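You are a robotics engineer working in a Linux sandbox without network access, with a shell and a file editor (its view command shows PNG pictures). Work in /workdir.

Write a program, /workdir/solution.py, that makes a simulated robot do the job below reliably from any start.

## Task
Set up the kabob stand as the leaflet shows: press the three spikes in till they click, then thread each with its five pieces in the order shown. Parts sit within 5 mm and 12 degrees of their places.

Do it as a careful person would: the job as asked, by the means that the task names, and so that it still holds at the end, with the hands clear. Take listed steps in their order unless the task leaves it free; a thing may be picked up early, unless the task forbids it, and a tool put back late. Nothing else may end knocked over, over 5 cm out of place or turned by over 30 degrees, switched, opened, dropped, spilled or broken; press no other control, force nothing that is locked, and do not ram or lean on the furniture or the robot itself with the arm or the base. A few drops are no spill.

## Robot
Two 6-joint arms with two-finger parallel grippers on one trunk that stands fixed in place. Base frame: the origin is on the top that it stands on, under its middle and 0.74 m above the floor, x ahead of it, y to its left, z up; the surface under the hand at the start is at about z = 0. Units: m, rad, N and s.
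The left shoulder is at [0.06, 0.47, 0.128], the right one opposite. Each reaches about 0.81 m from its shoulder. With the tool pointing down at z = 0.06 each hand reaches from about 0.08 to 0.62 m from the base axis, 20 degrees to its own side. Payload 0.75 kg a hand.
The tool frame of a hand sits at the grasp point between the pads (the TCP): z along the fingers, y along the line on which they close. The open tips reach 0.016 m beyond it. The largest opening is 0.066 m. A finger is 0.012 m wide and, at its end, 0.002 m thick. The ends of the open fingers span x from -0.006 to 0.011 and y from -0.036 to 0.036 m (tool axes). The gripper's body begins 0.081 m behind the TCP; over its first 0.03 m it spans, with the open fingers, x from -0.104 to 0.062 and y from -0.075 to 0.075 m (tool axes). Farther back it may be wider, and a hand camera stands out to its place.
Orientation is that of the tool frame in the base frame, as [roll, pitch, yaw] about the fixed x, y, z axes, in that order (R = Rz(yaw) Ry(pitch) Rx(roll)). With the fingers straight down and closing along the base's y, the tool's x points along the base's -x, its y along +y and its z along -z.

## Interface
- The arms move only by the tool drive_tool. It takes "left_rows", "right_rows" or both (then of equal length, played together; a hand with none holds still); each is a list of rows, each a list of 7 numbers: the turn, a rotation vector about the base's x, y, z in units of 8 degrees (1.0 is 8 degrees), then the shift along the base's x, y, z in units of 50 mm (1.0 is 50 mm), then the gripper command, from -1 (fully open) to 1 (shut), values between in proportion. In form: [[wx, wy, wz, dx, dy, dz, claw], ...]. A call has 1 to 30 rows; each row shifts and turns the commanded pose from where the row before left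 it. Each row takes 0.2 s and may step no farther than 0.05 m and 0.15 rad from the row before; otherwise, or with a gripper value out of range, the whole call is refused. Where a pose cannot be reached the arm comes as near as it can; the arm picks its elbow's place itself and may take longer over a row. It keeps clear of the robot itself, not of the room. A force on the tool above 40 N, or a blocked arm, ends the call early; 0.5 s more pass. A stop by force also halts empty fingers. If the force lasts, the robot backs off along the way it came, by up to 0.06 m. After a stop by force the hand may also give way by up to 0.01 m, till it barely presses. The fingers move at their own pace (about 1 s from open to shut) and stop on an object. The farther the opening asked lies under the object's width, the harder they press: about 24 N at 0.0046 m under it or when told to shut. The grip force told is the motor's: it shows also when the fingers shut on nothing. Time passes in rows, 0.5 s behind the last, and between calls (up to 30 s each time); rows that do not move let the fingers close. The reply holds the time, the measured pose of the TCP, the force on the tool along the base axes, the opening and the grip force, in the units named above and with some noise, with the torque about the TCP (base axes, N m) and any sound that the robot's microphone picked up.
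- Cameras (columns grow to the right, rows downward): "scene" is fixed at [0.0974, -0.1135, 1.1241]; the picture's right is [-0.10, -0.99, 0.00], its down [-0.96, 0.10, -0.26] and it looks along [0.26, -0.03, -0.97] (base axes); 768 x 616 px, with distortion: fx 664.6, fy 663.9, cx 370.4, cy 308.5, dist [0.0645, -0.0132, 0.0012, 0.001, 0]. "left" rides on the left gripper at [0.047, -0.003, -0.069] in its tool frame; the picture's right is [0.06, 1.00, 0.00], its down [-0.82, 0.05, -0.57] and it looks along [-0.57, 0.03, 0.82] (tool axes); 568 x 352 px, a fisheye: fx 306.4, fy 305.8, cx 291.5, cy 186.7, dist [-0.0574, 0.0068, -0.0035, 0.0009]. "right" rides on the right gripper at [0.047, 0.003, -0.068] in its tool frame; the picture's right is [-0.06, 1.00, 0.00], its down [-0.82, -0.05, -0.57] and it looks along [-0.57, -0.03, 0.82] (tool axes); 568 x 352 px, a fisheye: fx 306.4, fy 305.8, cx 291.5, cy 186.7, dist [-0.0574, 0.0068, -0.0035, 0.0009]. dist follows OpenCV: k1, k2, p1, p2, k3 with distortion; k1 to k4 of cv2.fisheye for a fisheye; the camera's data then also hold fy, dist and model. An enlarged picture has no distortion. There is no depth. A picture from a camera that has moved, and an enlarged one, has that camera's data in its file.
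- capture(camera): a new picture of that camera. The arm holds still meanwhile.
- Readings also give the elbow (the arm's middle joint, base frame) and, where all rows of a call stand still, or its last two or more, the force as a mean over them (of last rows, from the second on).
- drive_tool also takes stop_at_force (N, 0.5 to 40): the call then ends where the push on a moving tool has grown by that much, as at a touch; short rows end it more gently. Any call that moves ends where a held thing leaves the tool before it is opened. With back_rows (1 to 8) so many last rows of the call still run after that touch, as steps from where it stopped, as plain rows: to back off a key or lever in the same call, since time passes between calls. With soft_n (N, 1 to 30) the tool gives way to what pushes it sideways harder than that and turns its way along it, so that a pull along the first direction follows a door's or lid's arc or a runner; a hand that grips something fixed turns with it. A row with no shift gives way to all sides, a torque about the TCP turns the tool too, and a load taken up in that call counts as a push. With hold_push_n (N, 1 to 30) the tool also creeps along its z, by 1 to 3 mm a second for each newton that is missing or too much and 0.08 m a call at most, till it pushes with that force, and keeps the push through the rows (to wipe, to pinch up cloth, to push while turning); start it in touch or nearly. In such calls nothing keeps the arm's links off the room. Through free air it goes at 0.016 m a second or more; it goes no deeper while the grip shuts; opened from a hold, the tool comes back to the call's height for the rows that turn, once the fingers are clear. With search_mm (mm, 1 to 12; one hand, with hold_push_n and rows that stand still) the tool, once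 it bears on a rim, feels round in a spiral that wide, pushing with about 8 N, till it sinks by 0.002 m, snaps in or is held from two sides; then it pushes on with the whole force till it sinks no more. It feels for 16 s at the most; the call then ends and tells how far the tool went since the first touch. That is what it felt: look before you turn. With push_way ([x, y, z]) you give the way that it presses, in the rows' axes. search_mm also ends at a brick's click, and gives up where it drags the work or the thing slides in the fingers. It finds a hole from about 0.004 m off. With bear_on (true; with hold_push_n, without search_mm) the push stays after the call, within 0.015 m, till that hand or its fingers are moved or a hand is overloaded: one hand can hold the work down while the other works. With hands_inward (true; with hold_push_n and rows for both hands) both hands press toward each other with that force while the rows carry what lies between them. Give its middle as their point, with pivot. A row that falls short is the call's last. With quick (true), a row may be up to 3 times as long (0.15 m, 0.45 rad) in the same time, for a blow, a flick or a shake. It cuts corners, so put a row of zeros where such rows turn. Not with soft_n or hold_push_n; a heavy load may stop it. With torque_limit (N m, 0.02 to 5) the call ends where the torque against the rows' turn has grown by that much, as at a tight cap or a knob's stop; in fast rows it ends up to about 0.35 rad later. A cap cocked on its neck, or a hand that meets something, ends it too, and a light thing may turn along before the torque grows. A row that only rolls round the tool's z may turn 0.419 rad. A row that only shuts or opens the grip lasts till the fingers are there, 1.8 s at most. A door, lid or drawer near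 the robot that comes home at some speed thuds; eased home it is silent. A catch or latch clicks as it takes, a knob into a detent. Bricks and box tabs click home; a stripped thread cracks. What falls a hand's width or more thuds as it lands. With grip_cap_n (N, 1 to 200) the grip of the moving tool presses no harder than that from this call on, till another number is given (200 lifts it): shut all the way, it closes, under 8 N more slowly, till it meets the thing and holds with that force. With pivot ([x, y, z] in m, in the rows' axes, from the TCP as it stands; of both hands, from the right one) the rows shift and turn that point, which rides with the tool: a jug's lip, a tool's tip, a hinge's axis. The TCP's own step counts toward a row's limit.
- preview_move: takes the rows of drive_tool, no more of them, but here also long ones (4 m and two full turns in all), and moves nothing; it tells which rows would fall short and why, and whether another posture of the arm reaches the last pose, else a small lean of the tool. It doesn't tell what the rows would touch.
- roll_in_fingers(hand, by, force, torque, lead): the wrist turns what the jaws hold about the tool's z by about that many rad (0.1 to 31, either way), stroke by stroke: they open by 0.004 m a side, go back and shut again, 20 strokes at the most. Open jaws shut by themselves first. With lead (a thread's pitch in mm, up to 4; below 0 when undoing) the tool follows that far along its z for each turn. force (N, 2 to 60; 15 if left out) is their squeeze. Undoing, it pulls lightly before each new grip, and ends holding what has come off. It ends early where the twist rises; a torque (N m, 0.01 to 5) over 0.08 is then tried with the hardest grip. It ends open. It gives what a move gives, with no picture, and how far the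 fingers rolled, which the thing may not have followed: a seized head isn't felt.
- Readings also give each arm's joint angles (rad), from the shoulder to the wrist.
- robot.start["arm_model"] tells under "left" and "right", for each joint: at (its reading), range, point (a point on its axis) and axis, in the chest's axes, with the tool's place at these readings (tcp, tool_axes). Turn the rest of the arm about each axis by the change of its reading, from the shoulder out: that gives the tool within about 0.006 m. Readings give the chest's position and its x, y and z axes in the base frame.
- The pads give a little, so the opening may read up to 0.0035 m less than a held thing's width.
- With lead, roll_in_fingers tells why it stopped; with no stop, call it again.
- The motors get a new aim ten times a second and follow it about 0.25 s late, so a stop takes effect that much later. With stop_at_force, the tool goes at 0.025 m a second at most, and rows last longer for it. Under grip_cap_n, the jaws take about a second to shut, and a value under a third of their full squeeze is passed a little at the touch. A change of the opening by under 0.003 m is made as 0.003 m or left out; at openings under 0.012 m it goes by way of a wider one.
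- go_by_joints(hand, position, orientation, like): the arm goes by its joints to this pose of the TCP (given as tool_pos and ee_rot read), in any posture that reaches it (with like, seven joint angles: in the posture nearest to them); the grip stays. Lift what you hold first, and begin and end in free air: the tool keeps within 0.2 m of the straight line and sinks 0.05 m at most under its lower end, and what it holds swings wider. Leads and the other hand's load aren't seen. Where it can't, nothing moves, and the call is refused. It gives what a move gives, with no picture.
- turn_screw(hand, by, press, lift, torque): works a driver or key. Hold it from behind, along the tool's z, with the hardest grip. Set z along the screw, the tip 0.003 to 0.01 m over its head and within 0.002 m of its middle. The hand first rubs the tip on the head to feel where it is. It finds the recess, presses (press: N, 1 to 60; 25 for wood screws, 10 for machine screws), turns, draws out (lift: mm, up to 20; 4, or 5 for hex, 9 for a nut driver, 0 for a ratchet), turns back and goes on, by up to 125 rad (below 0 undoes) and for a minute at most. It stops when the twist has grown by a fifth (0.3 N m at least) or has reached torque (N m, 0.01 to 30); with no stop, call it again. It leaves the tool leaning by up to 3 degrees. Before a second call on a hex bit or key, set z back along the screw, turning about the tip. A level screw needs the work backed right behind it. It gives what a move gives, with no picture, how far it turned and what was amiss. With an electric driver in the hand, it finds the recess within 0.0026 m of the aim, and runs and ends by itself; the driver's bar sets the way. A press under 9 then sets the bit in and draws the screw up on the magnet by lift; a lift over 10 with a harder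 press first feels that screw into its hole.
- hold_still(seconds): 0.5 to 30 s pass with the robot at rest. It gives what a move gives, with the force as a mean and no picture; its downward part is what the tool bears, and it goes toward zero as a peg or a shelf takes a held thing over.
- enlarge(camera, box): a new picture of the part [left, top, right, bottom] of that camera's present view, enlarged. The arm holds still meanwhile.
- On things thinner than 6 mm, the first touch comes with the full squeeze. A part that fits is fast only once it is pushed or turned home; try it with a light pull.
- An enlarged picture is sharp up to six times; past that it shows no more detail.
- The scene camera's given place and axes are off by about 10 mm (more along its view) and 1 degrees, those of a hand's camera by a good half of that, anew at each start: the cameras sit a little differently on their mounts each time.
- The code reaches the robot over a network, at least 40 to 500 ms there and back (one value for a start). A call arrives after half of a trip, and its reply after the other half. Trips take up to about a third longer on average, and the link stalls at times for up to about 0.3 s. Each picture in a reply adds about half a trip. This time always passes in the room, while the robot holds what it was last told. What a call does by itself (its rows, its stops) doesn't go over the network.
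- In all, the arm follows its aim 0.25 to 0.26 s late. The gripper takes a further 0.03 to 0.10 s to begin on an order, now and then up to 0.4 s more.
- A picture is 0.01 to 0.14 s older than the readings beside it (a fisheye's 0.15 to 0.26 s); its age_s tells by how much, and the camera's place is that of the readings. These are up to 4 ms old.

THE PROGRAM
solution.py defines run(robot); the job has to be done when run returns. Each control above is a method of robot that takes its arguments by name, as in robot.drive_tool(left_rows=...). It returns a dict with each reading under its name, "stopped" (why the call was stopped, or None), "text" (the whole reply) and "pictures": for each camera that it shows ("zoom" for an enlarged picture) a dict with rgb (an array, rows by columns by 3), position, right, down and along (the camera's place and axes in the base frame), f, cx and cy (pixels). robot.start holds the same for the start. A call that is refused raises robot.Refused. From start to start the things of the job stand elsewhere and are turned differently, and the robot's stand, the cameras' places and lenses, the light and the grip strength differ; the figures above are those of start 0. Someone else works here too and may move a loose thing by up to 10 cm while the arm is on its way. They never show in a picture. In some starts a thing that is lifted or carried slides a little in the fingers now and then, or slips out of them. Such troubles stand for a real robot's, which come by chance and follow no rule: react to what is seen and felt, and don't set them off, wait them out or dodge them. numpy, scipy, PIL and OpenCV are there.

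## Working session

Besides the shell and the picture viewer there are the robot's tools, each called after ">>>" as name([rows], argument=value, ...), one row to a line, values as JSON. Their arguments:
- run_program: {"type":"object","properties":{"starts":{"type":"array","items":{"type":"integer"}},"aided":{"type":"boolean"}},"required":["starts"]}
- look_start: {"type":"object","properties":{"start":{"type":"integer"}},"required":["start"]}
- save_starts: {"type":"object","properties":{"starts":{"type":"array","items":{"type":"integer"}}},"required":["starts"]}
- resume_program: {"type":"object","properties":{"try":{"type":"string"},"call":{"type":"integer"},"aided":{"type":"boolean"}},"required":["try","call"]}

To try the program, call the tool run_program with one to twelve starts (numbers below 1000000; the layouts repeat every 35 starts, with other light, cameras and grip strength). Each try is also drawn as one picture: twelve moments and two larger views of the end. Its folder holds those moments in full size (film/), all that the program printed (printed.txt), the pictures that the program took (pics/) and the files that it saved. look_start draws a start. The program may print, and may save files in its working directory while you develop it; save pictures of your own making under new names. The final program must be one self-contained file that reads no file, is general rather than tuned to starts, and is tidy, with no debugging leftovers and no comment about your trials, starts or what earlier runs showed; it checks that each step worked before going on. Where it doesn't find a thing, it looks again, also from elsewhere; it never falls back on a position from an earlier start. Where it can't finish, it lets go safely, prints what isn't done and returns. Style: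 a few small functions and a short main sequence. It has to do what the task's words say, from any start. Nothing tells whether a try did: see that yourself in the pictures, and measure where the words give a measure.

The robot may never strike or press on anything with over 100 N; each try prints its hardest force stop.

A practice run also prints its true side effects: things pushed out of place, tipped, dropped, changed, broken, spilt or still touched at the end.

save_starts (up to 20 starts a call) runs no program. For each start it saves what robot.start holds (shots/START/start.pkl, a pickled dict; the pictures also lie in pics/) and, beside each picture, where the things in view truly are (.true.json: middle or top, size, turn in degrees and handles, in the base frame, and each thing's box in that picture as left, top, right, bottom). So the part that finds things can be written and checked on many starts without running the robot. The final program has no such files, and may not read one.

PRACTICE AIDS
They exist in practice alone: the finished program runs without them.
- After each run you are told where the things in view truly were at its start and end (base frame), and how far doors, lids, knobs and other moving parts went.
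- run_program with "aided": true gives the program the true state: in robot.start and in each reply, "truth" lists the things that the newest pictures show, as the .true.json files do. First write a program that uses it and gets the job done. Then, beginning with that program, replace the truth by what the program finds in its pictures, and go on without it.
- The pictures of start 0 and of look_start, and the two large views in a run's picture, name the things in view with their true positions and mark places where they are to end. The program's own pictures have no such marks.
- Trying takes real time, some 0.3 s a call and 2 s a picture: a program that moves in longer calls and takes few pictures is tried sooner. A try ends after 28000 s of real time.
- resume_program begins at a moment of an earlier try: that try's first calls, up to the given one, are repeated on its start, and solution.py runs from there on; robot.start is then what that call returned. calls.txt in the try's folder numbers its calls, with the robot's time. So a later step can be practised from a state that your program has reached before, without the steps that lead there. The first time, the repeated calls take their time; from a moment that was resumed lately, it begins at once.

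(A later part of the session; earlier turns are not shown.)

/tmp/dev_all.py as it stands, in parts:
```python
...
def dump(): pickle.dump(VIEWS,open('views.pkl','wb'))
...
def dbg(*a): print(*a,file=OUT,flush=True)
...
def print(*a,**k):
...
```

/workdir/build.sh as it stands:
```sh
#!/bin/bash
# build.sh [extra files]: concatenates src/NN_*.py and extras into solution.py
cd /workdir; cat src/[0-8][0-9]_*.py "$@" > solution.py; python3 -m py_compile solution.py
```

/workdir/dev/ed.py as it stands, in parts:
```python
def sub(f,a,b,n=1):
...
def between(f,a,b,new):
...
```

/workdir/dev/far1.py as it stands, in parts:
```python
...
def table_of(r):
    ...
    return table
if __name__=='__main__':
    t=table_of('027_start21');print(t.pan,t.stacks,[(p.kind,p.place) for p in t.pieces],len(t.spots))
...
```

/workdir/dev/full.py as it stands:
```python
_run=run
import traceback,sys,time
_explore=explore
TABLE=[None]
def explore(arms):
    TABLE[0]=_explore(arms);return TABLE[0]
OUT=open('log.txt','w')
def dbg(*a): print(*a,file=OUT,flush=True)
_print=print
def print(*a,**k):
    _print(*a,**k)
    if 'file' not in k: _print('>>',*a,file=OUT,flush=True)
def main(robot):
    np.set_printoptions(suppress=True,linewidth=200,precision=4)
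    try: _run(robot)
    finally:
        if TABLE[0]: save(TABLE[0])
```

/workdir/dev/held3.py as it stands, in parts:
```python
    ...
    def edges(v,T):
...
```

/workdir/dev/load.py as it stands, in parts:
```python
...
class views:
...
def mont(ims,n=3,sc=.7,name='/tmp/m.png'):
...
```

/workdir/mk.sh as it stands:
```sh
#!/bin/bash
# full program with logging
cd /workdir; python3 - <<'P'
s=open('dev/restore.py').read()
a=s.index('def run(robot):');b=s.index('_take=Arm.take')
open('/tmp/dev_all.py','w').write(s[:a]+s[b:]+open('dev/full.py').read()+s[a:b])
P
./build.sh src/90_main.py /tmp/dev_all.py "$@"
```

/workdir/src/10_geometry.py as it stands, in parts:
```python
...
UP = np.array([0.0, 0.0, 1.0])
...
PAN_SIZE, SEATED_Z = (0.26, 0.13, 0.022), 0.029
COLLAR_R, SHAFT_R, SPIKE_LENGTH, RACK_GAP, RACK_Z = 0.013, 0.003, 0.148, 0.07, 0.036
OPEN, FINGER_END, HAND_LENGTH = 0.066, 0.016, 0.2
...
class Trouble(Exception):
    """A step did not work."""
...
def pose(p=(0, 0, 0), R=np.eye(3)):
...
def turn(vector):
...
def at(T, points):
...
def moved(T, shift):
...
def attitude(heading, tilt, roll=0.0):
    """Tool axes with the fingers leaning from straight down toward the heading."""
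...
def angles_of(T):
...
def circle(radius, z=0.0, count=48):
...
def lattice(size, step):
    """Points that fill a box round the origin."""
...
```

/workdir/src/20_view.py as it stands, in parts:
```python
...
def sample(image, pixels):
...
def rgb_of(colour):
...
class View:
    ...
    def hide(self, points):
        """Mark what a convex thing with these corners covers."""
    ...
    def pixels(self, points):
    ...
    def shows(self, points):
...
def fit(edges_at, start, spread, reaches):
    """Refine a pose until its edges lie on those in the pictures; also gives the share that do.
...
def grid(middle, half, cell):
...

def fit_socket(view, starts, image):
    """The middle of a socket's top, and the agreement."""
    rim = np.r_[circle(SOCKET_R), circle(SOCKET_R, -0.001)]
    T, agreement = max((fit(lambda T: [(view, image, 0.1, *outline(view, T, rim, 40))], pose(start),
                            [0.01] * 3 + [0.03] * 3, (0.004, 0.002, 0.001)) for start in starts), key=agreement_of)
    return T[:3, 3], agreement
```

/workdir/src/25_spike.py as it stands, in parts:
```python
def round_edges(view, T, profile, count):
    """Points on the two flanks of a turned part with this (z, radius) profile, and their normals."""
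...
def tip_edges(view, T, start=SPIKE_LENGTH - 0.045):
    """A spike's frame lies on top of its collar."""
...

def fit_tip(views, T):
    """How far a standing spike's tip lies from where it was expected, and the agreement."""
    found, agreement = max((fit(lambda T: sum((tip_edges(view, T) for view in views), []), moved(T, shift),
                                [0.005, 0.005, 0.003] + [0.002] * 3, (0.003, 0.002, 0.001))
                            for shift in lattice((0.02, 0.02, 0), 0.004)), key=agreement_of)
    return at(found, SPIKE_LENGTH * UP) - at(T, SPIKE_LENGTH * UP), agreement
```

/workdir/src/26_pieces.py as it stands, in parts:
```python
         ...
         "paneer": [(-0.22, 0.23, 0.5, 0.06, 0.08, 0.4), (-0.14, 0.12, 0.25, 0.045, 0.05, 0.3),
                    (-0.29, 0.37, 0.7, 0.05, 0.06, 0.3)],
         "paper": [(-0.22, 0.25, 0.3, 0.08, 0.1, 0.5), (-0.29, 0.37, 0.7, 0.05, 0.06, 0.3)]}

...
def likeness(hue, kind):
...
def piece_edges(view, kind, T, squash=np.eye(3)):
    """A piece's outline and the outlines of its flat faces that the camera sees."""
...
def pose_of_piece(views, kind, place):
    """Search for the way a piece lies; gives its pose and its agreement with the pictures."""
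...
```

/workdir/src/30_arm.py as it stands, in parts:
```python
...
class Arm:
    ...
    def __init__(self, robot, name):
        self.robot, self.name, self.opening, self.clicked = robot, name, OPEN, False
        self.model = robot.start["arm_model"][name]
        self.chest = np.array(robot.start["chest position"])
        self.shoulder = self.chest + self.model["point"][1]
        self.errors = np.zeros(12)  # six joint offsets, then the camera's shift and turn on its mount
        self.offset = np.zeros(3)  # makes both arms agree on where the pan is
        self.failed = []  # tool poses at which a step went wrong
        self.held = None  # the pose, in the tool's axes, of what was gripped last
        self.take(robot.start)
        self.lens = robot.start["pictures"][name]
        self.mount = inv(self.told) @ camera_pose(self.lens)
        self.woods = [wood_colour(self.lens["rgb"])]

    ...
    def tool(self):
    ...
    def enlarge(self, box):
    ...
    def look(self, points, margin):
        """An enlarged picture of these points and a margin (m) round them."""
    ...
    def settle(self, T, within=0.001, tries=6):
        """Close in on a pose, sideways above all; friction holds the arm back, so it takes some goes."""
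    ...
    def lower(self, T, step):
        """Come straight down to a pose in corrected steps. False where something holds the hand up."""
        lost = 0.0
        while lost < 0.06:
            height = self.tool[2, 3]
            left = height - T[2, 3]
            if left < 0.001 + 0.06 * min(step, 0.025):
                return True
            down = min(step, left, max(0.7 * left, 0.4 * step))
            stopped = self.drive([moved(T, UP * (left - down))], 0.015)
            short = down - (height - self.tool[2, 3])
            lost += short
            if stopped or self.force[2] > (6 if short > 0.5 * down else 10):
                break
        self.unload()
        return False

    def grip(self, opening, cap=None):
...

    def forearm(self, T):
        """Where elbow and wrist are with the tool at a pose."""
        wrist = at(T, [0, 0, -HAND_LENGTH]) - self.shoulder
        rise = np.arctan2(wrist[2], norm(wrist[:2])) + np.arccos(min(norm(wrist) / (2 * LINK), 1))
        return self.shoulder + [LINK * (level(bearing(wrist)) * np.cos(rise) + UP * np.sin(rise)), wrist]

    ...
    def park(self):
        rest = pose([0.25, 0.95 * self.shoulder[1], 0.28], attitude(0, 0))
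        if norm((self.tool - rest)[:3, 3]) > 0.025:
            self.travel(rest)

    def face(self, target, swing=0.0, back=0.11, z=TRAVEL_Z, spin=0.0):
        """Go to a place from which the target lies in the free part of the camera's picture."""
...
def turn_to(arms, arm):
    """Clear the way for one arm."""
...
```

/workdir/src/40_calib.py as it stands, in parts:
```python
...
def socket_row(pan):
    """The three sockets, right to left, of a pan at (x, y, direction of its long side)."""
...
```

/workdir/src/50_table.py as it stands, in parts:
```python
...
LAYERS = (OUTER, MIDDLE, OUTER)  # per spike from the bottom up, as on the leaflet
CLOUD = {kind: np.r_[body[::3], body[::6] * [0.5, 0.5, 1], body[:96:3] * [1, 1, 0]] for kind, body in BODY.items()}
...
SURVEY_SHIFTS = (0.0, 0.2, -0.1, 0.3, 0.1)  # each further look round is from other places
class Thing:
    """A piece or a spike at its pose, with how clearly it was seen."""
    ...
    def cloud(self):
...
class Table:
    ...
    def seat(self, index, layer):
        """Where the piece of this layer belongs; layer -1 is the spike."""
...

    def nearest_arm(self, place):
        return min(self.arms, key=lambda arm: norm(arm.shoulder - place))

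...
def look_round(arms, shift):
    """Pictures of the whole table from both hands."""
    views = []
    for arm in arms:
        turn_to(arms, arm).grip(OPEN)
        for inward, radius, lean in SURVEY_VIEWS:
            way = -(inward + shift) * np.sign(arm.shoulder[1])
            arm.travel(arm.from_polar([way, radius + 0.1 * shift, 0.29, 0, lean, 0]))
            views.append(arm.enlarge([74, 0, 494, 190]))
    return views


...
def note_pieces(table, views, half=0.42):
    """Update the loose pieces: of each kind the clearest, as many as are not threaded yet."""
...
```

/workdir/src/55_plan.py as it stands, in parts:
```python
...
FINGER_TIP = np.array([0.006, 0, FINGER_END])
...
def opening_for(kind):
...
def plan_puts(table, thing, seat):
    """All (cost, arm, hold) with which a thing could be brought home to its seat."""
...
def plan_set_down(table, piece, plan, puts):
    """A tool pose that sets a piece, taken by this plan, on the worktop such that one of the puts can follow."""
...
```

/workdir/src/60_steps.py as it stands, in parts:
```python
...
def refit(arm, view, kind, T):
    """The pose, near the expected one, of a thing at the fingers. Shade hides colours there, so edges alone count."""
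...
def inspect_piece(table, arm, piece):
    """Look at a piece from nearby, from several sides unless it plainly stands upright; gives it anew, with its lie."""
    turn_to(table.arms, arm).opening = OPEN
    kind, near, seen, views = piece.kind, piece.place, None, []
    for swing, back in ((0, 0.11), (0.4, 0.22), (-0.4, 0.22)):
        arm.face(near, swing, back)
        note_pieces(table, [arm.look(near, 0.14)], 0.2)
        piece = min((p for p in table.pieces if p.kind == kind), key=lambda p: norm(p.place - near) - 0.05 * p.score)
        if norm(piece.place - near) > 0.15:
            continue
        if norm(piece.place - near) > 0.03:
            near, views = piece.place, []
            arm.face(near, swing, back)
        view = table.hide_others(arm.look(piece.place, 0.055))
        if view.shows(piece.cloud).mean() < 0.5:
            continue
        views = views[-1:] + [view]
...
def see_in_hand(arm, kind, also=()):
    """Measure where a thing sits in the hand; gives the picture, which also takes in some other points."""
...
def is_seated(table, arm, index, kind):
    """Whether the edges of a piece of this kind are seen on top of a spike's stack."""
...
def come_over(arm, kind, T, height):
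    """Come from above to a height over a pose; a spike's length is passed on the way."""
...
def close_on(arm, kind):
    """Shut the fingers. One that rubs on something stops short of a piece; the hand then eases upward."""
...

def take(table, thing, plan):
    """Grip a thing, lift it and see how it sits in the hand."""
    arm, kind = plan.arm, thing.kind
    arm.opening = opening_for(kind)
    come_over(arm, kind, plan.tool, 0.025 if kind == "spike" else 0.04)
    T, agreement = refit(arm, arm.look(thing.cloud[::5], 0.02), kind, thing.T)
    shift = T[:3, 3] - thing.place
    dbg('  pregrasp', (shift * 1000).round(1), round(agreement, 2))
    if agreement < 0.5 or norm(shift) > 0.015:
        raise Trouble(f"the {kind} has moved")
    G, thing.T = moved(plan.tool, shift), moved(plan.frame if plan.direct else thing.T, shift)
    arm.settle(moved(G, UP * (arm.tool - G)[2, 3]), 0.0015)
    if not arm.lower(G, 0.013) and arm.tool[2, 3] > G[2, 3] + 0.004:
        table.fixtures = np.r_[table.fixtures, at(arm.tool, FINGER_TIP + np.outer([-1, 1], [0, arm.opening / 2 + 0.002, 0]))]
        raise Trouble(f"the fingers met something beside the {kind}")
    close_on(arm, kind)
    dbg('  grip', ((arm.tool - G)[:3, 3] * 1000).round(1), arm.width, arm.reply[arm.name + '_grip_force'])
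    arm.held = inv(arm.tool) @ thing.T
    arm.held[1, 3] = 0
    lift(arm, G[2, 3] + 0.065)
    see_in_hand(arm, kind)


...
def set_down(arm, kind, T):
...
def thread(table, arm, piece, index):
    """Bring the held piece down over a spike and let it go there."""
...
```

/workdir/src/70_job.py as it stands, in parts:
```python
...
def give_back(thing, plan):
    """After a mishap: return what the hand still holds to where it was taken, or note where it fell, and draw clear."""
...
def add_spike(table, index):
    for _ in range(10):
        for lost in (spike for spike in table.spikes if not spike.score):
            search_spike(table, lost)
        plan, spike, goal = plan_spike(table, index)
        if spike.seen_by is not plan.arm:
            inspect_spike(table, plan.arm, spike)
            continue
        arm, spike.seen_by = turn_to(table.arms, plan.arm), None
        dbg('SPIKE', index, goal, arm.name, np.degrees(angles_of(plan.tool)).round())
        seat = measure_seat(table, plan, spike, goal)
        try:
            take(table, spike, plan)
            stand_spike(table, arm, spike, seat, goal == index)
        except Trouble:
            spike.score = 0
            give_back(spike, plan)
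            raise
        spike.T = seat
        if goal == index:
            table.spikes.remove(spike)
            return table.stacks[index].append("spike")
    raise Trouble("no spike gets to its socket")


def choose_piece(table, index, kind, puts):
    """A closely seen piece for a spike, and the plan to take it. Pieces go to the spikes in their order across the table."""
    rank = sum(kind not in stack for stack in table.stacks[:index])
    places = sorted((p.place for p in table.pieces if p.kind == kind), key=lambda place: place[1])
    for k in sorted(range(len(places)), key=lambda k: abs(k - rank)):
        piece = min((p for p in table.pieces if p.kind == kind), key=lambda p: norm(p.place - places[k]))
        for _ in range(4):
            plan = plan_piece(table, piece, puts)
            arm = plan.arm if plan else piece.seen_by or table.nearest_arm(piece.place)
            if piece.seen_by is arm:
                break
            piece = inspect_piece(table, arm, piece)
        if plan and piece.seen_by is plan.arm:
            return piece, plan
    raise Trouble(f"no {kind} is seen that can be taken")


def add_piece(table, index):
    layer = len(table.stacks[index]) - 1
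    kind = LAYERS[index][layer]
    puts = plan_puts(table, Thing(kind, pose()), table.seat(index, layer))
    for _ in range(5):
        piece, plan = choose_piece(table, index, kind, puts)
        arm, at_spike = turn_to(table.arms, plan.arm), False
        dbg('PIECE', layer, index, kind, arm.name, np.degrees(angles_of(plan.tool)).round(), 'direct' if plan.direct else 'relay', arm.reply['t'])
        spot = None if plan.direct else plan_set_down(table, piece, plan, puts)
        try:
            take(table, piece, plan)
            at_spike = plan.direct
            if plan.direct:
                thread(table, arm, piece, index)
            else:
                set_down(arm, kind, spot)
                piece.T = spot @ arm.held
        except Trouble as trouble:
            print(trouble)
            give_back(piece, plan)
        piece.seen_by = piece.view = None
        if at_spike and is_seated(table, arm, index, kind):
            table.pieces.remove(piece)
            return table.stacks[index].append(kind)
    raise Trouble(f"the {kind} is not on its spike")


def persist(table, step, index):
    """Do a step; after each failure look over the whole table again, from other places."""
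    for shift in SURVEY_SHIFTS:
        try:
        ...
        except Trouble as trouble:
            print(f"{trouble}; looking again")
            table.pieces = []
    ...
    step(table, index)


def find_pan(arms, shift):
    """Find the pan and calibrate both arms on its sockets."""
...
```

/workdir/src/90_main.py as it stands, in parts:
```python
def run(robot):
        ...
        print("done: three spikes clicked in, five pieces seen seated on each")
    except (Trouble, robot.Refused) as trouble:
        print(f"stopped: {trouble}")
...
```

View /tmp/m.png

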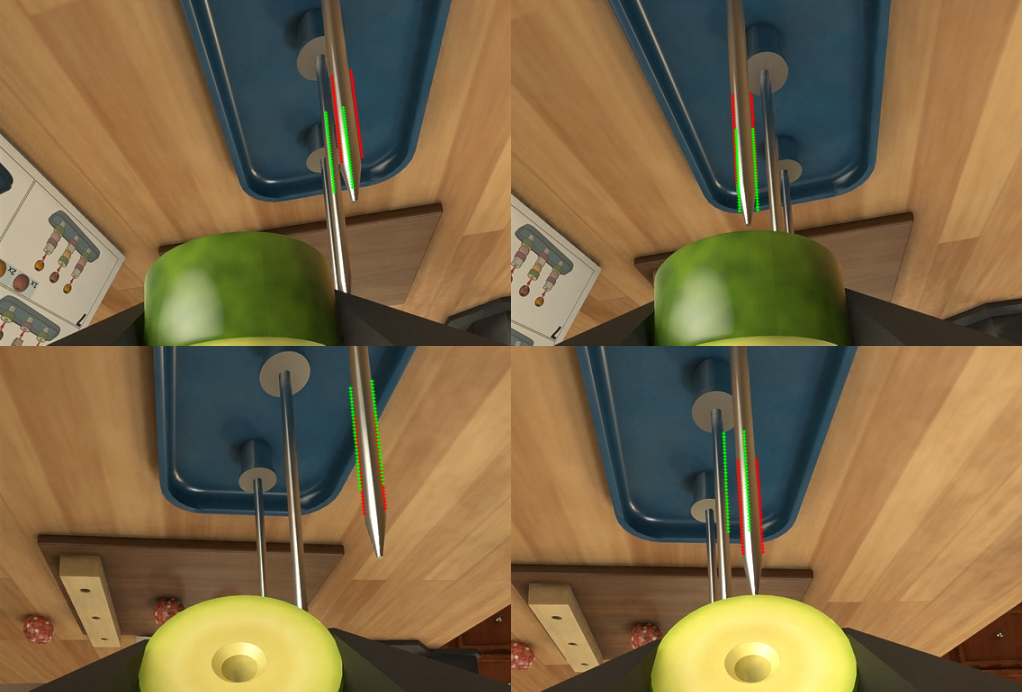

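```bash
cd /workdir && cat > dev/tip2.py <<'E'
import sys,glob;sys.path.insert(0,'dev')
from far1 import *
def pairs(run):
    V=views(run);t=table_of(run);D=V.D
    for i in range(len(D)-1):
        a,b=D[i],D[i+1]
        if a['tag'] and b['tag'] and a['tag'][0]!='spike' and min(a['tool'][2,3],b['tool'][2,3])>0.2 and b['t']-a['t']<8:
            vs=[V[i],V[i+1]]
            for v in vs:
                kind,H=v.extra['tag'];v.hide(at(v.tool@H,CLOUD[kind]))
            k=np.argmin(norm((socket_row(t.pan)-(b['tool']@H)[:3,3])[:,:2],axis=1))
            yield i,vs,t.seat(k,-1)
def fits(vs,T,edges=tip_edges):
    out=[]
    for shift in lattice((0.02,0.02,0),0.004):
        F,a=fit(lambda T: sum((edges(v,T) for v in vs),[]),moved(T,shift),[0.005,0.005,0.003]+[0.002]*3,(0.003,0.002,0.001))
        out.append((*(at(F,SPIKE_LENGTH*UP)-at(T,SPIKE_LENGTH*UP))*1000,a))
    return np.array(out)
def long_edges(view,T,start=SPIKE_LENGTH-0.045):
    shaft=[(start,SHAFT_R),(SPIKE_LENGTH-0.012,SHAFT_R)];point=[(SPIKE_LENGTH-0.009,0.75*SHAFT_R),(SPIKE_LENGTH-0.002,0.2*SHAFT_R)]
    return [(view,view.hue,0.12,*round_edges(view,T,*part)) for part in ((shaft,24),(point,14))]
if __name__=='__main__':
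    R={}
    for run in sys.argv[2:]:
        run=run.split('/')[-1]
        try:
            for i,vs,T in pairs(run): R[run,i]=(fits(vs,T),fits(vs,T,long_edges))
        except FileNotFoundError: pass
    pickle.dump(R,open(sys.argv[1],'wb'))
E
(OMP_NUM_THREADS=1 timeout 560 python3 dev/tip2.py /tmp/r1.pkl runs/040_start123* runs/038_start1151 & OMP_NUM_THREADS=1 timeout 560 python3 dev/tip2.py /tmp/r2.pkl runs/040_start122* runs/039_start11[578]* ; wait); python3 - <<'E'
import pickle,numpy as np
np.set_printoptions(suppress=True,precision=2,linewidth=200)
R={**pickle.load(open('/tmp/r1.pkl','rb')),**pickle.load(open('/tmp/r2.pkl','rb'))};print(len(R))
for m in (0,1):
    print('model',m);marg=[]
    for k,F in R.items():
        F=F[m];d=np.linalg.norm(F[:,:2],axis=1);near=F[d<4.5];far=F[d>=4.5]
        if not len(near): print(k,'no near',F[F[:,3].argmax()]);continue
        n=near[near[:,3].argmax()];far=far[np.linalg.norm(far[:,:2]-n[:2],axis=1)>3];f=far[far[:,3].argmax()];marg.append(n[3]-f[3])
        if n[3]-f[3]<0.08: print(k,n,f)
    print(np.percentile(marg,[0,5,25,50]))
E
```

```text
204
model 0
('040_start1232', 134) [ 0.92 -0.53  1.07  0.84] [ 0.28 11.1   0.19  0.77]
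('040_start1236', 83) [ 0.34  1.07 -0.3   0.85] [ 2.51 13.4   0.24  0.89]
('040_start1236', 86) [ 0.6  -1.09 -1.3   0.91] [  5.1  -10.1   -0.25   0.94]
('038_start1151', 167) [-1.66  2.43  1.17  0.59] [ 0.54 -6.34  0.22  0.62]
('038_start1151', 189) [-1.83  2.68  0.96  0.61] [ 0.66 -7.06  0.3   0.62]
[-0.03  0.17  0.27  0.34]
model 1
('040_start1236', 83) [ 0.36  0.73 -1.73  0.79] [ 2.51 13.25 -0.08  0.82]
('040_start1236', 86) [ 0.47 -0.77 -2.86  0.8 ] [  5.23 -10.44  -1.05   0.86]
('040_start1228', 196) [-0.2   0.49  0.79  0.92] [-0.1  -5.25 -1.7   0.86]
[-0.06  0.19  0.31  0.38]
```

```bash
cd /workdir && grep -c "searched\|pressed False" runs/03[89]*/log.txt runs/04*/log.txt | grep -v ":0"; grep -H "has moved" runs/0[234]*/log.txt | cut -c6-70; cat > dev/pan1.py <<'E'
import sys,glob;sys.path.insert(0,'dev')
from far1 import *
def pan_fit_map(views,pan,half=0.29,cell=0.003):
    points=at(pose([*pan[:2],PAN_SIZE[2]],turn(pan[2]*UP)),grid(np.zeros(3),half,cell))
    seen=[v.shows(points) for v in views]
    blue=[np.clip(-sample(v.not_blue,v.pixels(points))/0.25,0,1)-0.5 for v in views]
    blue=np.sum(np.multiply(seen,blue),0)/np.maximum(np.sum(seen,0),1)
    return points,blue
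if __name__=='__main__':
    ims=[]
    for run,idx in (('040_start1237',range(48,64)),('040_start1237',[69]),('040_start1237',[66]),('040_start1229',range(len(views('040_start1229'))-20,len(views('040_start1229'))-4)),('040_start1227',range(48,64)),('040_start1227',range(144,160))):
        V=views(run);t=table_of(run);p,b=pan_fit_map([V[i] for i in idx],t.pan,0.2,0.001)
        im=cv2.cvtColor(np.uint8((b+.5)*255),cv2.COLOR_GRAY2BGR);cv2.rectangle(im,(200-65,200-130),(200+65,200+130),(0,0,255),1);ims.append(im)
    mont(ims,3,.85)
E
python3 dev/pan1.py
```

```text
runs/038_start1151/log.txt:1
runs/038_start1163/log.txt:2
runs/039_start1160/log.txt:2
runs/039_start1173/log.txt:2
runs/039_start1183/log.txt:1
runs/039_start1186/log.txt:5
runs/040_start1226/log.txt:2
runs/040_start1229/log.txt:1
runs/040_start1232/log.txt:2
runs/040_start1234/log.txt:1
runs/040_start1237/log.txt:4
027_start18/log.txt:>> the meatball has moved
027_start21/log.txt:>> the onion has moved
027_start29/log.txt:>> the spike has moved; looking again
027_start29/log.txt:>> the spike has moved; looking again
027_start29/log.txt:>> the spike has moved; looking again
027_start29/log.txt:>> stopped: the spike has moved
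027_start5/log.txt:>> the meatball has moved
031_start1106/log.txt:>> the zucchini has moved
031_start1114/log.txt:>> the zucchini has moved
038_start1146/log.txt:>> the tomato has moved
038_start1148/log.txt:>> the paneer has moved
038_start1148/log.txt:>> the paneer has moved
038_start1148/log.txt:>> the paneer has moved
038_start1148/log.txt:>> the paneer has moved
038_start1148/log.txt:>> the paneer has moved
038_start1148/log.txt:>> the paneer has moved
038_start1148/log.txt:>> the paneer has moved
038_start1163/log.txt:>> the meatball has moved
039_start1160/log.txt:>> the zucchini has moved
039_start1183/log.txt:>> the paneer has moved
040_start1228/log.txt:>> the onion has moved
040_start1229/log.txt:>> the zucchini has moved
040_start1231/log.txt:>> the zucchini has moved
040_start1232/log.txt:>> the zucchini has moved
```

View /tmp/m.png

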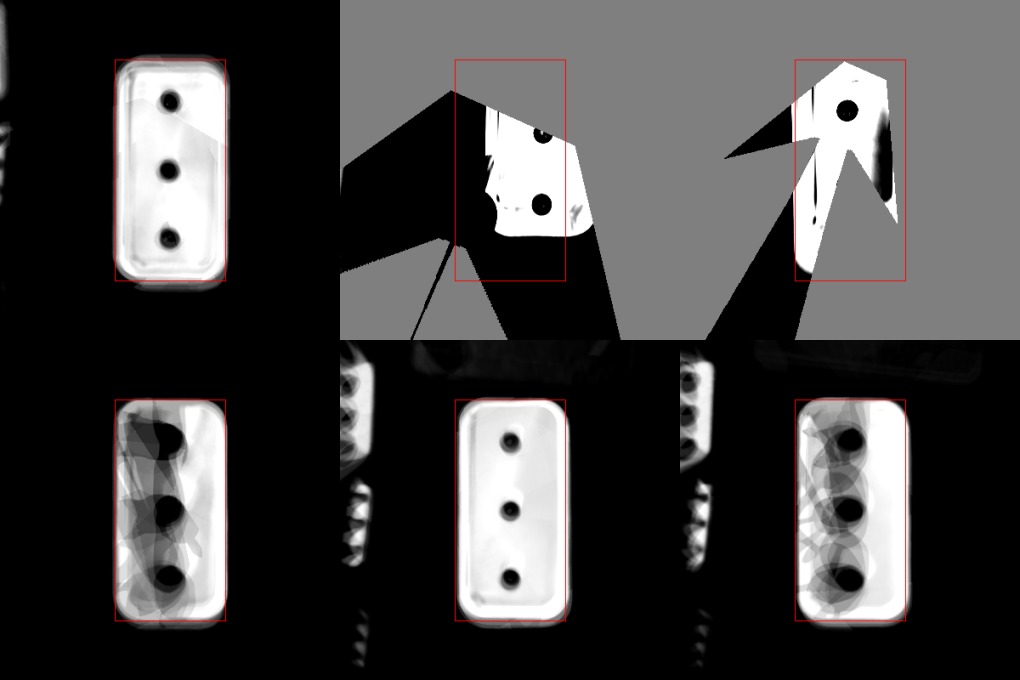

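```bash
cd /workdir && cat > dev/pan2.py <<'E'
import sys,glob;sys.path.insert(0,'dev')
from far1 import *
def locate_pan(views, pan):
    cell, found = 0.002, []
    points = at(pose([*pan[:2], PAN_SIZE[2]], turn(pan[2] * UP)), grid(np.zeros(3), 0.3, cell))
    seen = [view.shows(points) for view in views]
    blue = [np.clip(-4 * sample(view.not_blue, view.pixels(points)), 0, 1) - 0.5 for view in views]
    blue = np.float32(np.sum(np.multiply(seen, blue), 0) / np.maximum(np.sum(seen, 0), 1))
    for angle in np.arange(-0.6, 0.61, 0.015):
        beyond = abs(at(pose(R=turn(-angle * UP)), grid(np.zeros(3), 0.17, cell))[..., :2]) - np.array(PAN_SIZE[:2]) / 2 + 0.025
        out = norm(np.maximum(beyond, 0), axis=2) + np.minimum(beyond.max(2), 0) - 0.025
        rim = np.float32(-np.tanh(out / 0.003) * (abs(out) < 0.02))
        score = cv2.filter2D(blue, -1, rim / abs(rim).sum() * 2, borderType=cv2.BORDER_CONSTANT)
        found.append((score.max(), np.r_[points.reshape(-1, 3)[score.argmax(), :2], pan[2] + angle]))
        if abs(angle)<1e-6: here=score[145:156,145:156].max()
    s,p=max(found,key=lambda f:f[0])
    return p,s,here
if __name__=='__main__':
  for run in sorted(glob.glob('runs/040*')+glob.glob('runs/039*')+glob.glob('runs/038*')):
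    run=run[5:]
    try: V=views(run);t=table_of(run)
    except Exception as e: continue
    high=[d['tool'][2,3]>0.272 and d['width']>0.06 for d in V.D];i=48;s=run[4:]
    while i<=len(V)-16:
        if all(high[i:i+16]):
            t0=time.time();p,sc,here=locate_pan([V[k] for k in range(i,i+16)],t.pan+[0.05,-0.06,0.1]);e=p-t.pan;s+=f' | {i}: {e[0]*1000:.0f} {e[1]*1000:.0f} {np.degrees(e[2]):.1f} {sc:.2f}';i+=16
        else: i+=1
    print(s[:200])
  print(time.time()-t0)
  V=views('040_start1237');t=table_of('040_start1237')
  for i in (66,68,69,73): p,sc,here=locate_pan([V[i]],t.pan);print(i,p-t.pan,sc,here)
E
python3 dev/pan2.py
```

```text
start1146
start1148 | 161: -1 1 -1.1 0.71 | 197: -1 1 -1.1 0.70 | 226: -1 1 -1.1 0.68 | 255: -1 1 -1.1 0.69 | 277: -1 1 -0.3 0.70 | 328: -1 1 -1.1 0.68
start1151 | 201: -3 6 -0.3 0.73 | 223: -4 5 -0.3 0.76 | 245: -3 6 -0.3 0.74 | 267: -3 6 -0.3 0.80 | 289: -4 5 -0.3 0.74
start1155
start1163 | 172: -0 -1 0.6 0.74
start1153 | 48: -5 1 -0.3 0.86
start1160 | 48: -1 -1 -0.3 0.91
start1173 | 48: -2 0 -0.3 0.90 | 163: -2 -2 -0.3 0.80
start1183 | 48: -1 -1 -0.3 0.90
start1186 | 48: -3 -3 -0.3 0.90
start1194 | 48: -2 0 0.6 0.89 | 82: -2 0 0.6 0.91 | 113: -2 0 0.6 0.91 | 144: -2 0 0.6 0.88 | 175: -2 0 0.6 0.91 | 206: -2 0 0.6 0.89
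start1226 | 48: -1 -2 -0.3 0.90
start1227 | 48: -4 -1 -0.3 0.91 | 122: -5 1 -0.3 0.84 | 144: -3 2 0.6 0.86 | 170: -4 -1 -0.3 0.84 | 238: -5 1 0.6 0.74
start1228 | 48: -4 2 -0.3 0.90
start1229 | 48: -0 0 -0.3 0.89 | 152: -0 2 -0.3 0.80 | 197: -0 2 -0.3 0.77 | 215: -0 2 -0.3 0.80 | 233: -0 2 -0.3 0.78 | 251: -0 2 -0.3 0.82 | 269: -0 0 0.6 0.79
start1231 | 48: -1 3 -0.3 0.91 | 140: -1 3 -0.3 0.86
start1232 | 48: -0 -1 -0.3 0.92
start1234 | 48: -2 0 0.6 0.92
start1235 | 48: -4 2 -0.3 0.90
start1236 | 48: 1 0 -0.3 0.90 | 98: 1 -2 -0.3 0.81 | 222: 1 -2 -0.3 0.70
start1237 | 48: -1 3 -0.3 0.86 | 79: -40 -48 -1.1 0.81 | 102: -40 -48 -1.1 0.85 | 120: -40 -48 -1.1 0.78 | 138: -40 -48 -1.1 0.83 | 156: -40 -48 -1.1 0.81
1.5221538543701172
66 [-0.     0.014  0.015] 0.24830563 0.24232052
68 [0.182 0.148 0.6  ] 0.06745065 1.3498886e-18
69 [-0.035 -0.052  0.045] 0.34660542 0.05252047
73 [-0.035 -0.052 -0.03 ] 0.38521138 0.031129906
```

```bash
cd /workdir && python3 - <<'E'
import glob,re
first=[];multi=[]
for f in sorted(glob.glob('runs/040*/log.txt')):
    L=open(f).read().split('\n');i=0;kind=''
    while i<len(L):
        if L[i].startswith('PIECE'): kind=L[i].split()[3]
        if L[i].startswith('  seated'):
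            g=[]
            while L[i].startswith('  seated'): g.append(float(L[i].split()[-1]));i+=1
            (first if len(g)==1 else multi).append((g,kind,f[14:18]))
        else: i+=1
print(len(first),sorted(first)[:12]);print(multi)
E
cat > /tmp/a.py <<'E'
import sys;sys.path.insert(0,'dev')
from far1 import *
V=views('040_start1227')
for i,p in ((139,[.259,.26,.023]),(141,[.259,.26,.023]),(143,[.259,.26,.023]),(165,[.322,.231,.023]),(167,[.322,.231,.023]),(169,[.322,.231,.023])):
    v=V[i];T,a=pose_of_piece([v],'paneer',np.array(p))
    _,share=fit(lambda T: piece_edges(v,'paneer',T),T,[.002]*3+[.05]*3,(0.001,))
    top=at(T,circle(0.01,0.0125,8));h=sample(v.hue,v.pixels(top[None]))[0];rgb=sample(v.rgb,v.pixels(top[None]))[0]
    print(i,T[:3,3],round(a,2),round(share,2),np.median(h,0),np.median(rgb,0),rgb_of(v.extra['wood']),likeness(h,'paneer').mean())
E
python3 /tmp/a.py
```

```text
128 [([0.73], 'meatball', '1232'), ([0.75], 'meatball', '1229'), ([0.79], 'meatball', '1228'), ([0.79], 'meatball', '1232'), ([0.79], 'paneer', '1228'), ([0.8], 'meatball', '1226'), ([0.82], 'meatball', '1234'), ([0.82], 'meatball', '1235'), ([0.83], 'meatball', '1227'), ([0.84], 'meatball', '1231'), ([0.84], 'meatball', '1232'), ([0.84], 'meatball', '1234')]
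[([0.3, 0.39, 0.29], 'tomato', '1235'), ([0.34, 0.27, 0.29], 'zucchini', '1236'), ([0.32, 0.3, 0.3], 'zucchini', '1236')]
139 [0.263 0.259 0.019] 0.64 0.87 [-0.426  0.205  0.66 ] [255.    254.405 213.202] [213.113 145.029  89.49 ] 0.03570409
141 [0.259 0.26  0.023] 0.14 0.97 [-0.467  0.331  0.65 ] [254.803 254.803 240.82 ] [226.093 154.053 101.674] 0.009571826
143 [0.259 0.26  0.024] 0.16 1.0 [-0.394  0.08   0.499] [254.637 245.109 193.926] [228.589 157.857 104.539] 0.021780262
165 [0.323 0.231 0.023] 0.45 0.92 [-0.391  0.139  0.594] [254.785 249.199 205.684] [216.669 148.581  97.012] 0.042028736
167 [0.322 0.23  0.022] 0.07 1.0 [-0.437  0.264  0.661] [254.481 254.523 230.082] [217.125 148.898  97.379] 0.018206596
169 [0.323 0.231 0.023] 0.9 0.97 [-0.376  0.102  0.577] [254.408 246.621 199.029] [215.399 147.699  98.197] 0.07049599
```

```bash
cd /workdir && cat dev/ed.py && cat > /tmp/e.py <<'E'
import sys;sys.path.insert(0,'dev')
from ed import *
sub('26_pieces.py','''                    (-0.29, 0.37, 0.7, 0.05, 0.06, 0.3)],
         "paper"''','''                    (-0.29, 0.37, 0.7, 0.05, 0.06, 0.3), (-0.41, 0.2, 0.6, 0.06, 0.13, 0.25)],
         "paper"''')
between('25_spike.py','def fit_tip(','    return at(found','''def fit_tip(views, T):
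    """How far a standing spike's tip lies from where it was expected, and the agreement. Of like fits the nearer counts."""
    fits = [fit(lambda T: sum((tip_edges(view, T) for view in views), []), moved(T, shift),
                [0.005, 0.005, 0.003] + [0.002] * 3, (0.003, 0.002, 0.001)) for shift in lattice((0.02, 0.02, 0), 0.004)]
    found, agreement = max(fits, key=lambda f: f[1] - 15 * norm((f[0] - T)[:2, 3]))
''')
sub('20_view.py','def fit_socket(','''def follow_pan(views, pan):
    """The pan's place (x, y, direction): the one given, unless its blue outline clearly shows elsewhere."""
    cell, corner = 0.002, 0.025
    points = at(pose([*pan[:2], 0.018], turn(pan[2] * UP)), grid(np.zeros(3), 0.3, cell))
    seen = [view.shows(points) for view in views]
    blue = [np.clip(-4 * sample(view.not_blue, view.pixels(points)), 0, 1) - 0.5 for view in views]
    blue = np.float32(np.sum(np.multiply(seen, blue), 0) / np.maximum(np.sum(seen, 0), 1))
    found = []
    for angle in np.arange(-40, 41) * 0.015:
        beyond = abs(grid(np.zeros(3), 0.17, cell) @ turn(angle * UP))[..., :2] - np.array(PAN_SIZE[:2]) / 2 + corner
        outside = norm(np.maximum(beyond, 0), axis=2) + np.minimum(beyond.max(2), 0) - corner
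        rim = np.float32(-np.tanh(outside / 0.003) * (abs(outside) < 0.02))
        score = cv2.filter2D(blue, -1, 2 * rim / abs(rim).sum(), borderType=cv2.BORDER_CONSTANT)
        found.append((np.r_[points.reshape(-1, 3)[score.argmax(), :2], pan[2] + angle], score.max()))
        if angle == 0:
            found.append((pan, score[norm(points[..., :2] - pan[:2], axis=2) < 0.009].max() + 0.12))
    return max(found, key=agreement_of)[0]


def fit_socket(''')
sub('30_arm.py','''        self.failed = []  #''','''        self.touch = None  # the height at which the last way down met something
        self.failed = []  #''')
sub('30_arm.py','''        lost = 0.0
        while lost''','''        lost, self.touch = 0.0, None
        while lost''')
sub('30_arm.py','''            if stopped or self.force[2] > (6 if short > 0.5 * down else 10):
                break''','''            if stopped or self.force[2] > (6 if short > 0.5 * down else 10):
                self.touch = self.tool[2, 3]
                break''')
between('60_steps.py','def take(table','''    dbg('  grip\'''','''def reach_down(table, arm, kind, G):
    """Lower the open fingers round a thing. A touch at the very end is the surface on which that lies."""
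    arm.settle(moved(G, UP * (arm.tool - G)[2, 3]), 0.0015)
    arm.lower(G, 0.013)
    if arm.touch is not None and arm.touch < G[2, 3] + 0.005:
        G = moved(G, UP * (arm.touch + 0.003 - G[2, 3]))
        dbg('  floor', arm.touch)
        arm.lower(G, 0.008)
    if arm.tool[2, 3] > G[2, 3] + 0.004:
        if arm.touch is not None:
            table.fixtures = np.r_[table.fixtures, at(arm.tool, FINGER_TIP + np.outer([-1, 1], [0, arm.opening / 2 + 0.002, 0]))]
        raise Trouble(f"the fingers do not get down beside the {kind}")


def take(table, thing, plan):
    """Grip a thing, lift it and see how it sits in the hand."""
    arm, kind = plan.arm, thing.kind
    arm.opening = opening_for(kind)
    come_over(arm, kind, plan.tool, 0.025 if kind == "spike" else 0.04)
    T, agreement = refit(arm, arm.look(thing.cloud[::5], 0.02), kind, thing.T)
    shift = T[:3, 3] - thing.place
    dbg('  pregrasp', (shift * 1000).round(1), round(agreement, 2))
    if agreement < 0.5 or norm(shift) > 0.015:
        raise Trouble(f"the {kind} has moved")
    G, thing.T = moved(plan.tool, shift), moved(plan.frame if plan.direct else thing.T, shift)
    reach_down(table, arm, kind, G)
    close_on(arm, kind)
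''')
sub('60_steps.py','''        see_in_hand(arm, "spike")
        arm.clicked = False
''','''        see_in_hand(arm, "spike")
        if follow_pan([arm.enlarge([74, 0, 494, 250])], table.pan) is not table.pan:
            raise Trouble("the pan has moved")
        arm.clicked = False
''')
sub('60_steps.py','''        if agreement > 0.75 and kind == "paneer":  # a cube that the tip has rolled over looks as before
            break
''','''        if agreement > 0.75:  # the tip may have rolled the piece over in the fingers
            break
''')
between('70_job.py','def add_piece(','def find_pan(','''def add_piece(table, index):
    layer = len(table.stacks[index]) - 1
    kind = LAYERS[index][layer]
    puts = plan_puts(table, Thing(kind, pose()), table.seat(index, layer))
    for _ in range(5):
        piece, plan = choose_piece(table, index, kind, puts)
        arm, at_spike = turn_to(table.arms, plan.arm), False
        dbg('PIECE', layer, index, kind, arm.name, np.degrees(angles_of(plan.tool)).round(), 'direct' if plan.direct else 'relay', arm.reply['t'])
        spot = None if plan.direct else plan_set_down(table, piece, plan, puts)
        try:
            take(table, piece, plan)
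            at_spike = plan.direct
            if plan.direct:
                thread(table, arm, piece, index)
            else:
                set_down(arm, kind, spot)
                piece.T = spot @ arm.held
        except Trouble as trouble:
            print(trouble)
            give_back(piece, plan)
        piece.seen_by = piece.view = None
        if at_spike:
            break
    if not at_spike or not is_seated(table, arm, index, kind):
        raise Trouble(f"the {kind} is not on its spike")
    table.pieces.remove(piece)
    table.stacks[index].append(kind)


def persist(table, step, index):
    """Do a step; after each failure look over the whole table again, from other places."""
    for shift in 2 * SURVEY_SHIFTS:
        try:
            return step(table, index)
        except Trouble as trouble:
            print(f"{trouble}; looking again")
            views, table.pieces = look_round(table.arms, shift), []
            table.pan = follow_pan(views, table.pan)
            dbg('  pan', table.pan)
            note_pieces(table, views)
    step(table, index)


''')
E
python3 /tmp/e.py && ./mk.sh && python3 dev/undef.py; grep -n "def take" -B3 -A22 src/60_steps.py | tail -12
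```

```text
def sub(f,a,b,n=1):
    f='/workdir/src/'+f;s=open(f).read(); assert s.count(a)>=1,(f,a); open(f,'w').write(s.replace(a,b) if n==0 else s.replace(a,b,n))
def between(f,a,b,new):
    f='/workdir/src/'+f;s=open(f).read();i=s.index(a);j=s.index(b,i) if b else len(s);open(f,'w').write(s[:i]+new+s[j:])
undefined {}
unused ['st', 'restore_table']
226-    reach_down(table, arm, kind, G)
227-    close_on(arm, kind)
228-    dbg('  grip', ((arm.tool - G)[:3, 3] * 1000).round(1), arm.width, arm.reply[arm.name + '_grip_force'])
229-    arm.held = inv(arm.tool) @ thing.T
230-    arm.held[1, 3] = 0
231-    lift(arm, G[2, 3] + 0.065)
232-    see_in_hand(arm, kind)
233-
234-
235-def let_go(arm, kind):
236-    """Open the hand and draw it clear."""
237-    arm.grip(opening_for(kind))
```

```bash
cd /workdir && cat > /tmp/e.py <<'E'
import sys;sys.path.insert(0,'dev')
from ed import *
sub('30_arm.py','''    def forearm(self, T):''','''    def release(self):
        """Open the hand; anything that it still holds is first lowered until it is borne."""
        if self.opening == 0 and self.width > 0.003:
            self.lower(moved(self.tool, (0.03 - self.tool[2, 3]) * UP), 0.025)
        self.grip(OPEN)

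    def forearm(self, T):''')
sub('30_arm.py','''        rest = pose([0.25, 0.95 * self.shoulder[1], 0.28], attitude(0, 0))
        if norm((self.tool - rest)[:3, 3]) > 0.025:
''','''        rest = pose([0.25, 0.95 * self.shoulder[1], 0.28], attitude(0, 0))
        if self.opening == 0:
            self.release()
        if norm((self.tool - rest)[:3, 3]) > 0.025:
''')
sub('50_table.py','turn_to(arms, arm).grip(OPEN)','turn_to(arms, arm).release()')
sub('60_steps.py','''        piece = min((p for p in table.pieces if p.kind == kind), key=lambda p: norm(p.place - near) - 0.05 * p.score)
''','''        piece = min(table.loose(kind), key=lambda p: norm(p.place - near) - 0.05 * p.score)
''')
sub('50_table.py','''    def nearest_arm(''','''    def loose(self, kind):
        pieces = [piece for piece in self.pieces if piece.kind == kind]
        if not pieces:
            raise Trouble(f"no loose {kind} is seen")
        return pieces

    def nearest_arm(''')
sub('70_job.py','places = sorted((p.place for p in table.pieces if p.kind == kind), key','places = sorted((p.place for p in table.loose(kind)), key')
sub('70_job.py','piece = min((p for p in table.pieces if p.kind == kind), key','piece = min(table.loose(kind), key')
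sub('70_job.py','''        except Trouble:
            spike.score = 0''','''        except Exception:
            spike.score = 0''')
sub('70_job.py','''        except Trouble as trouble:
            print(trouble)
            give_back''','''        except Exception as trouble:
            print(trouble)
            give_back''')
sub('70_job.py','''        except Trouble as trouble:
            print(f"{trouble}; looking again")''','''        except Exception as trouble:
            print(f"{trouble}; looking again")''',0)
sub('90_main.py','except (Trouble, robot.Refused) as','except Exception as',0)
E
python3 /tmp/e.py && ./mk.sh && python3 dev/undef.py; cat src/90_main.py; sed -n 1,45p src/70_job.py | grep -n "except"
```

```text
undefined {}
unused ['st', 'restore_table']


def run(robot):
    arms, table = (Arm(robot, "left"), Arm(robot, "right")), None
    try:
        table = explore(arms)
        build(table)
        print("done: three spikes clicked in, five pieces seen seated on each")
    except Exception as trouble:
        print(f"stopped: {trouble}")
        for name, layers, stack in zip(("right", "middle", "left"), LAYERS, table.stacks if table else [[]] * 3):
            print(f"not done at the {name} socket:", ", ".join(("spike", *layers)[len(stack):]) or "nothing")
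    for arm in arms:
        try:
            arm.park()
        except Exception as trouble:
            print(f"the {arm.name} arm is not parked: {trouble}")
31:        except Exception:
```

```bash
cd /workdir && python3 - <<'E'
s=open('dev/full.py').read()
s=s.replace("    if 'file' not in k: _print('>>',*a,file=OUT,flush=True)\n","    if 'file' not in k:\n        _print('>>',*a,file=OUT,flush=True)\n        if sys.exc_info()[0] not in (None,Trouble): _print('BUG',traceback.format_exc());_print('>> BUG',traceback.format_exc(),file=OUT)\n")
open('dev/full.py','w').write(s)
E
./mk.sh
```

```text
(no output)
```

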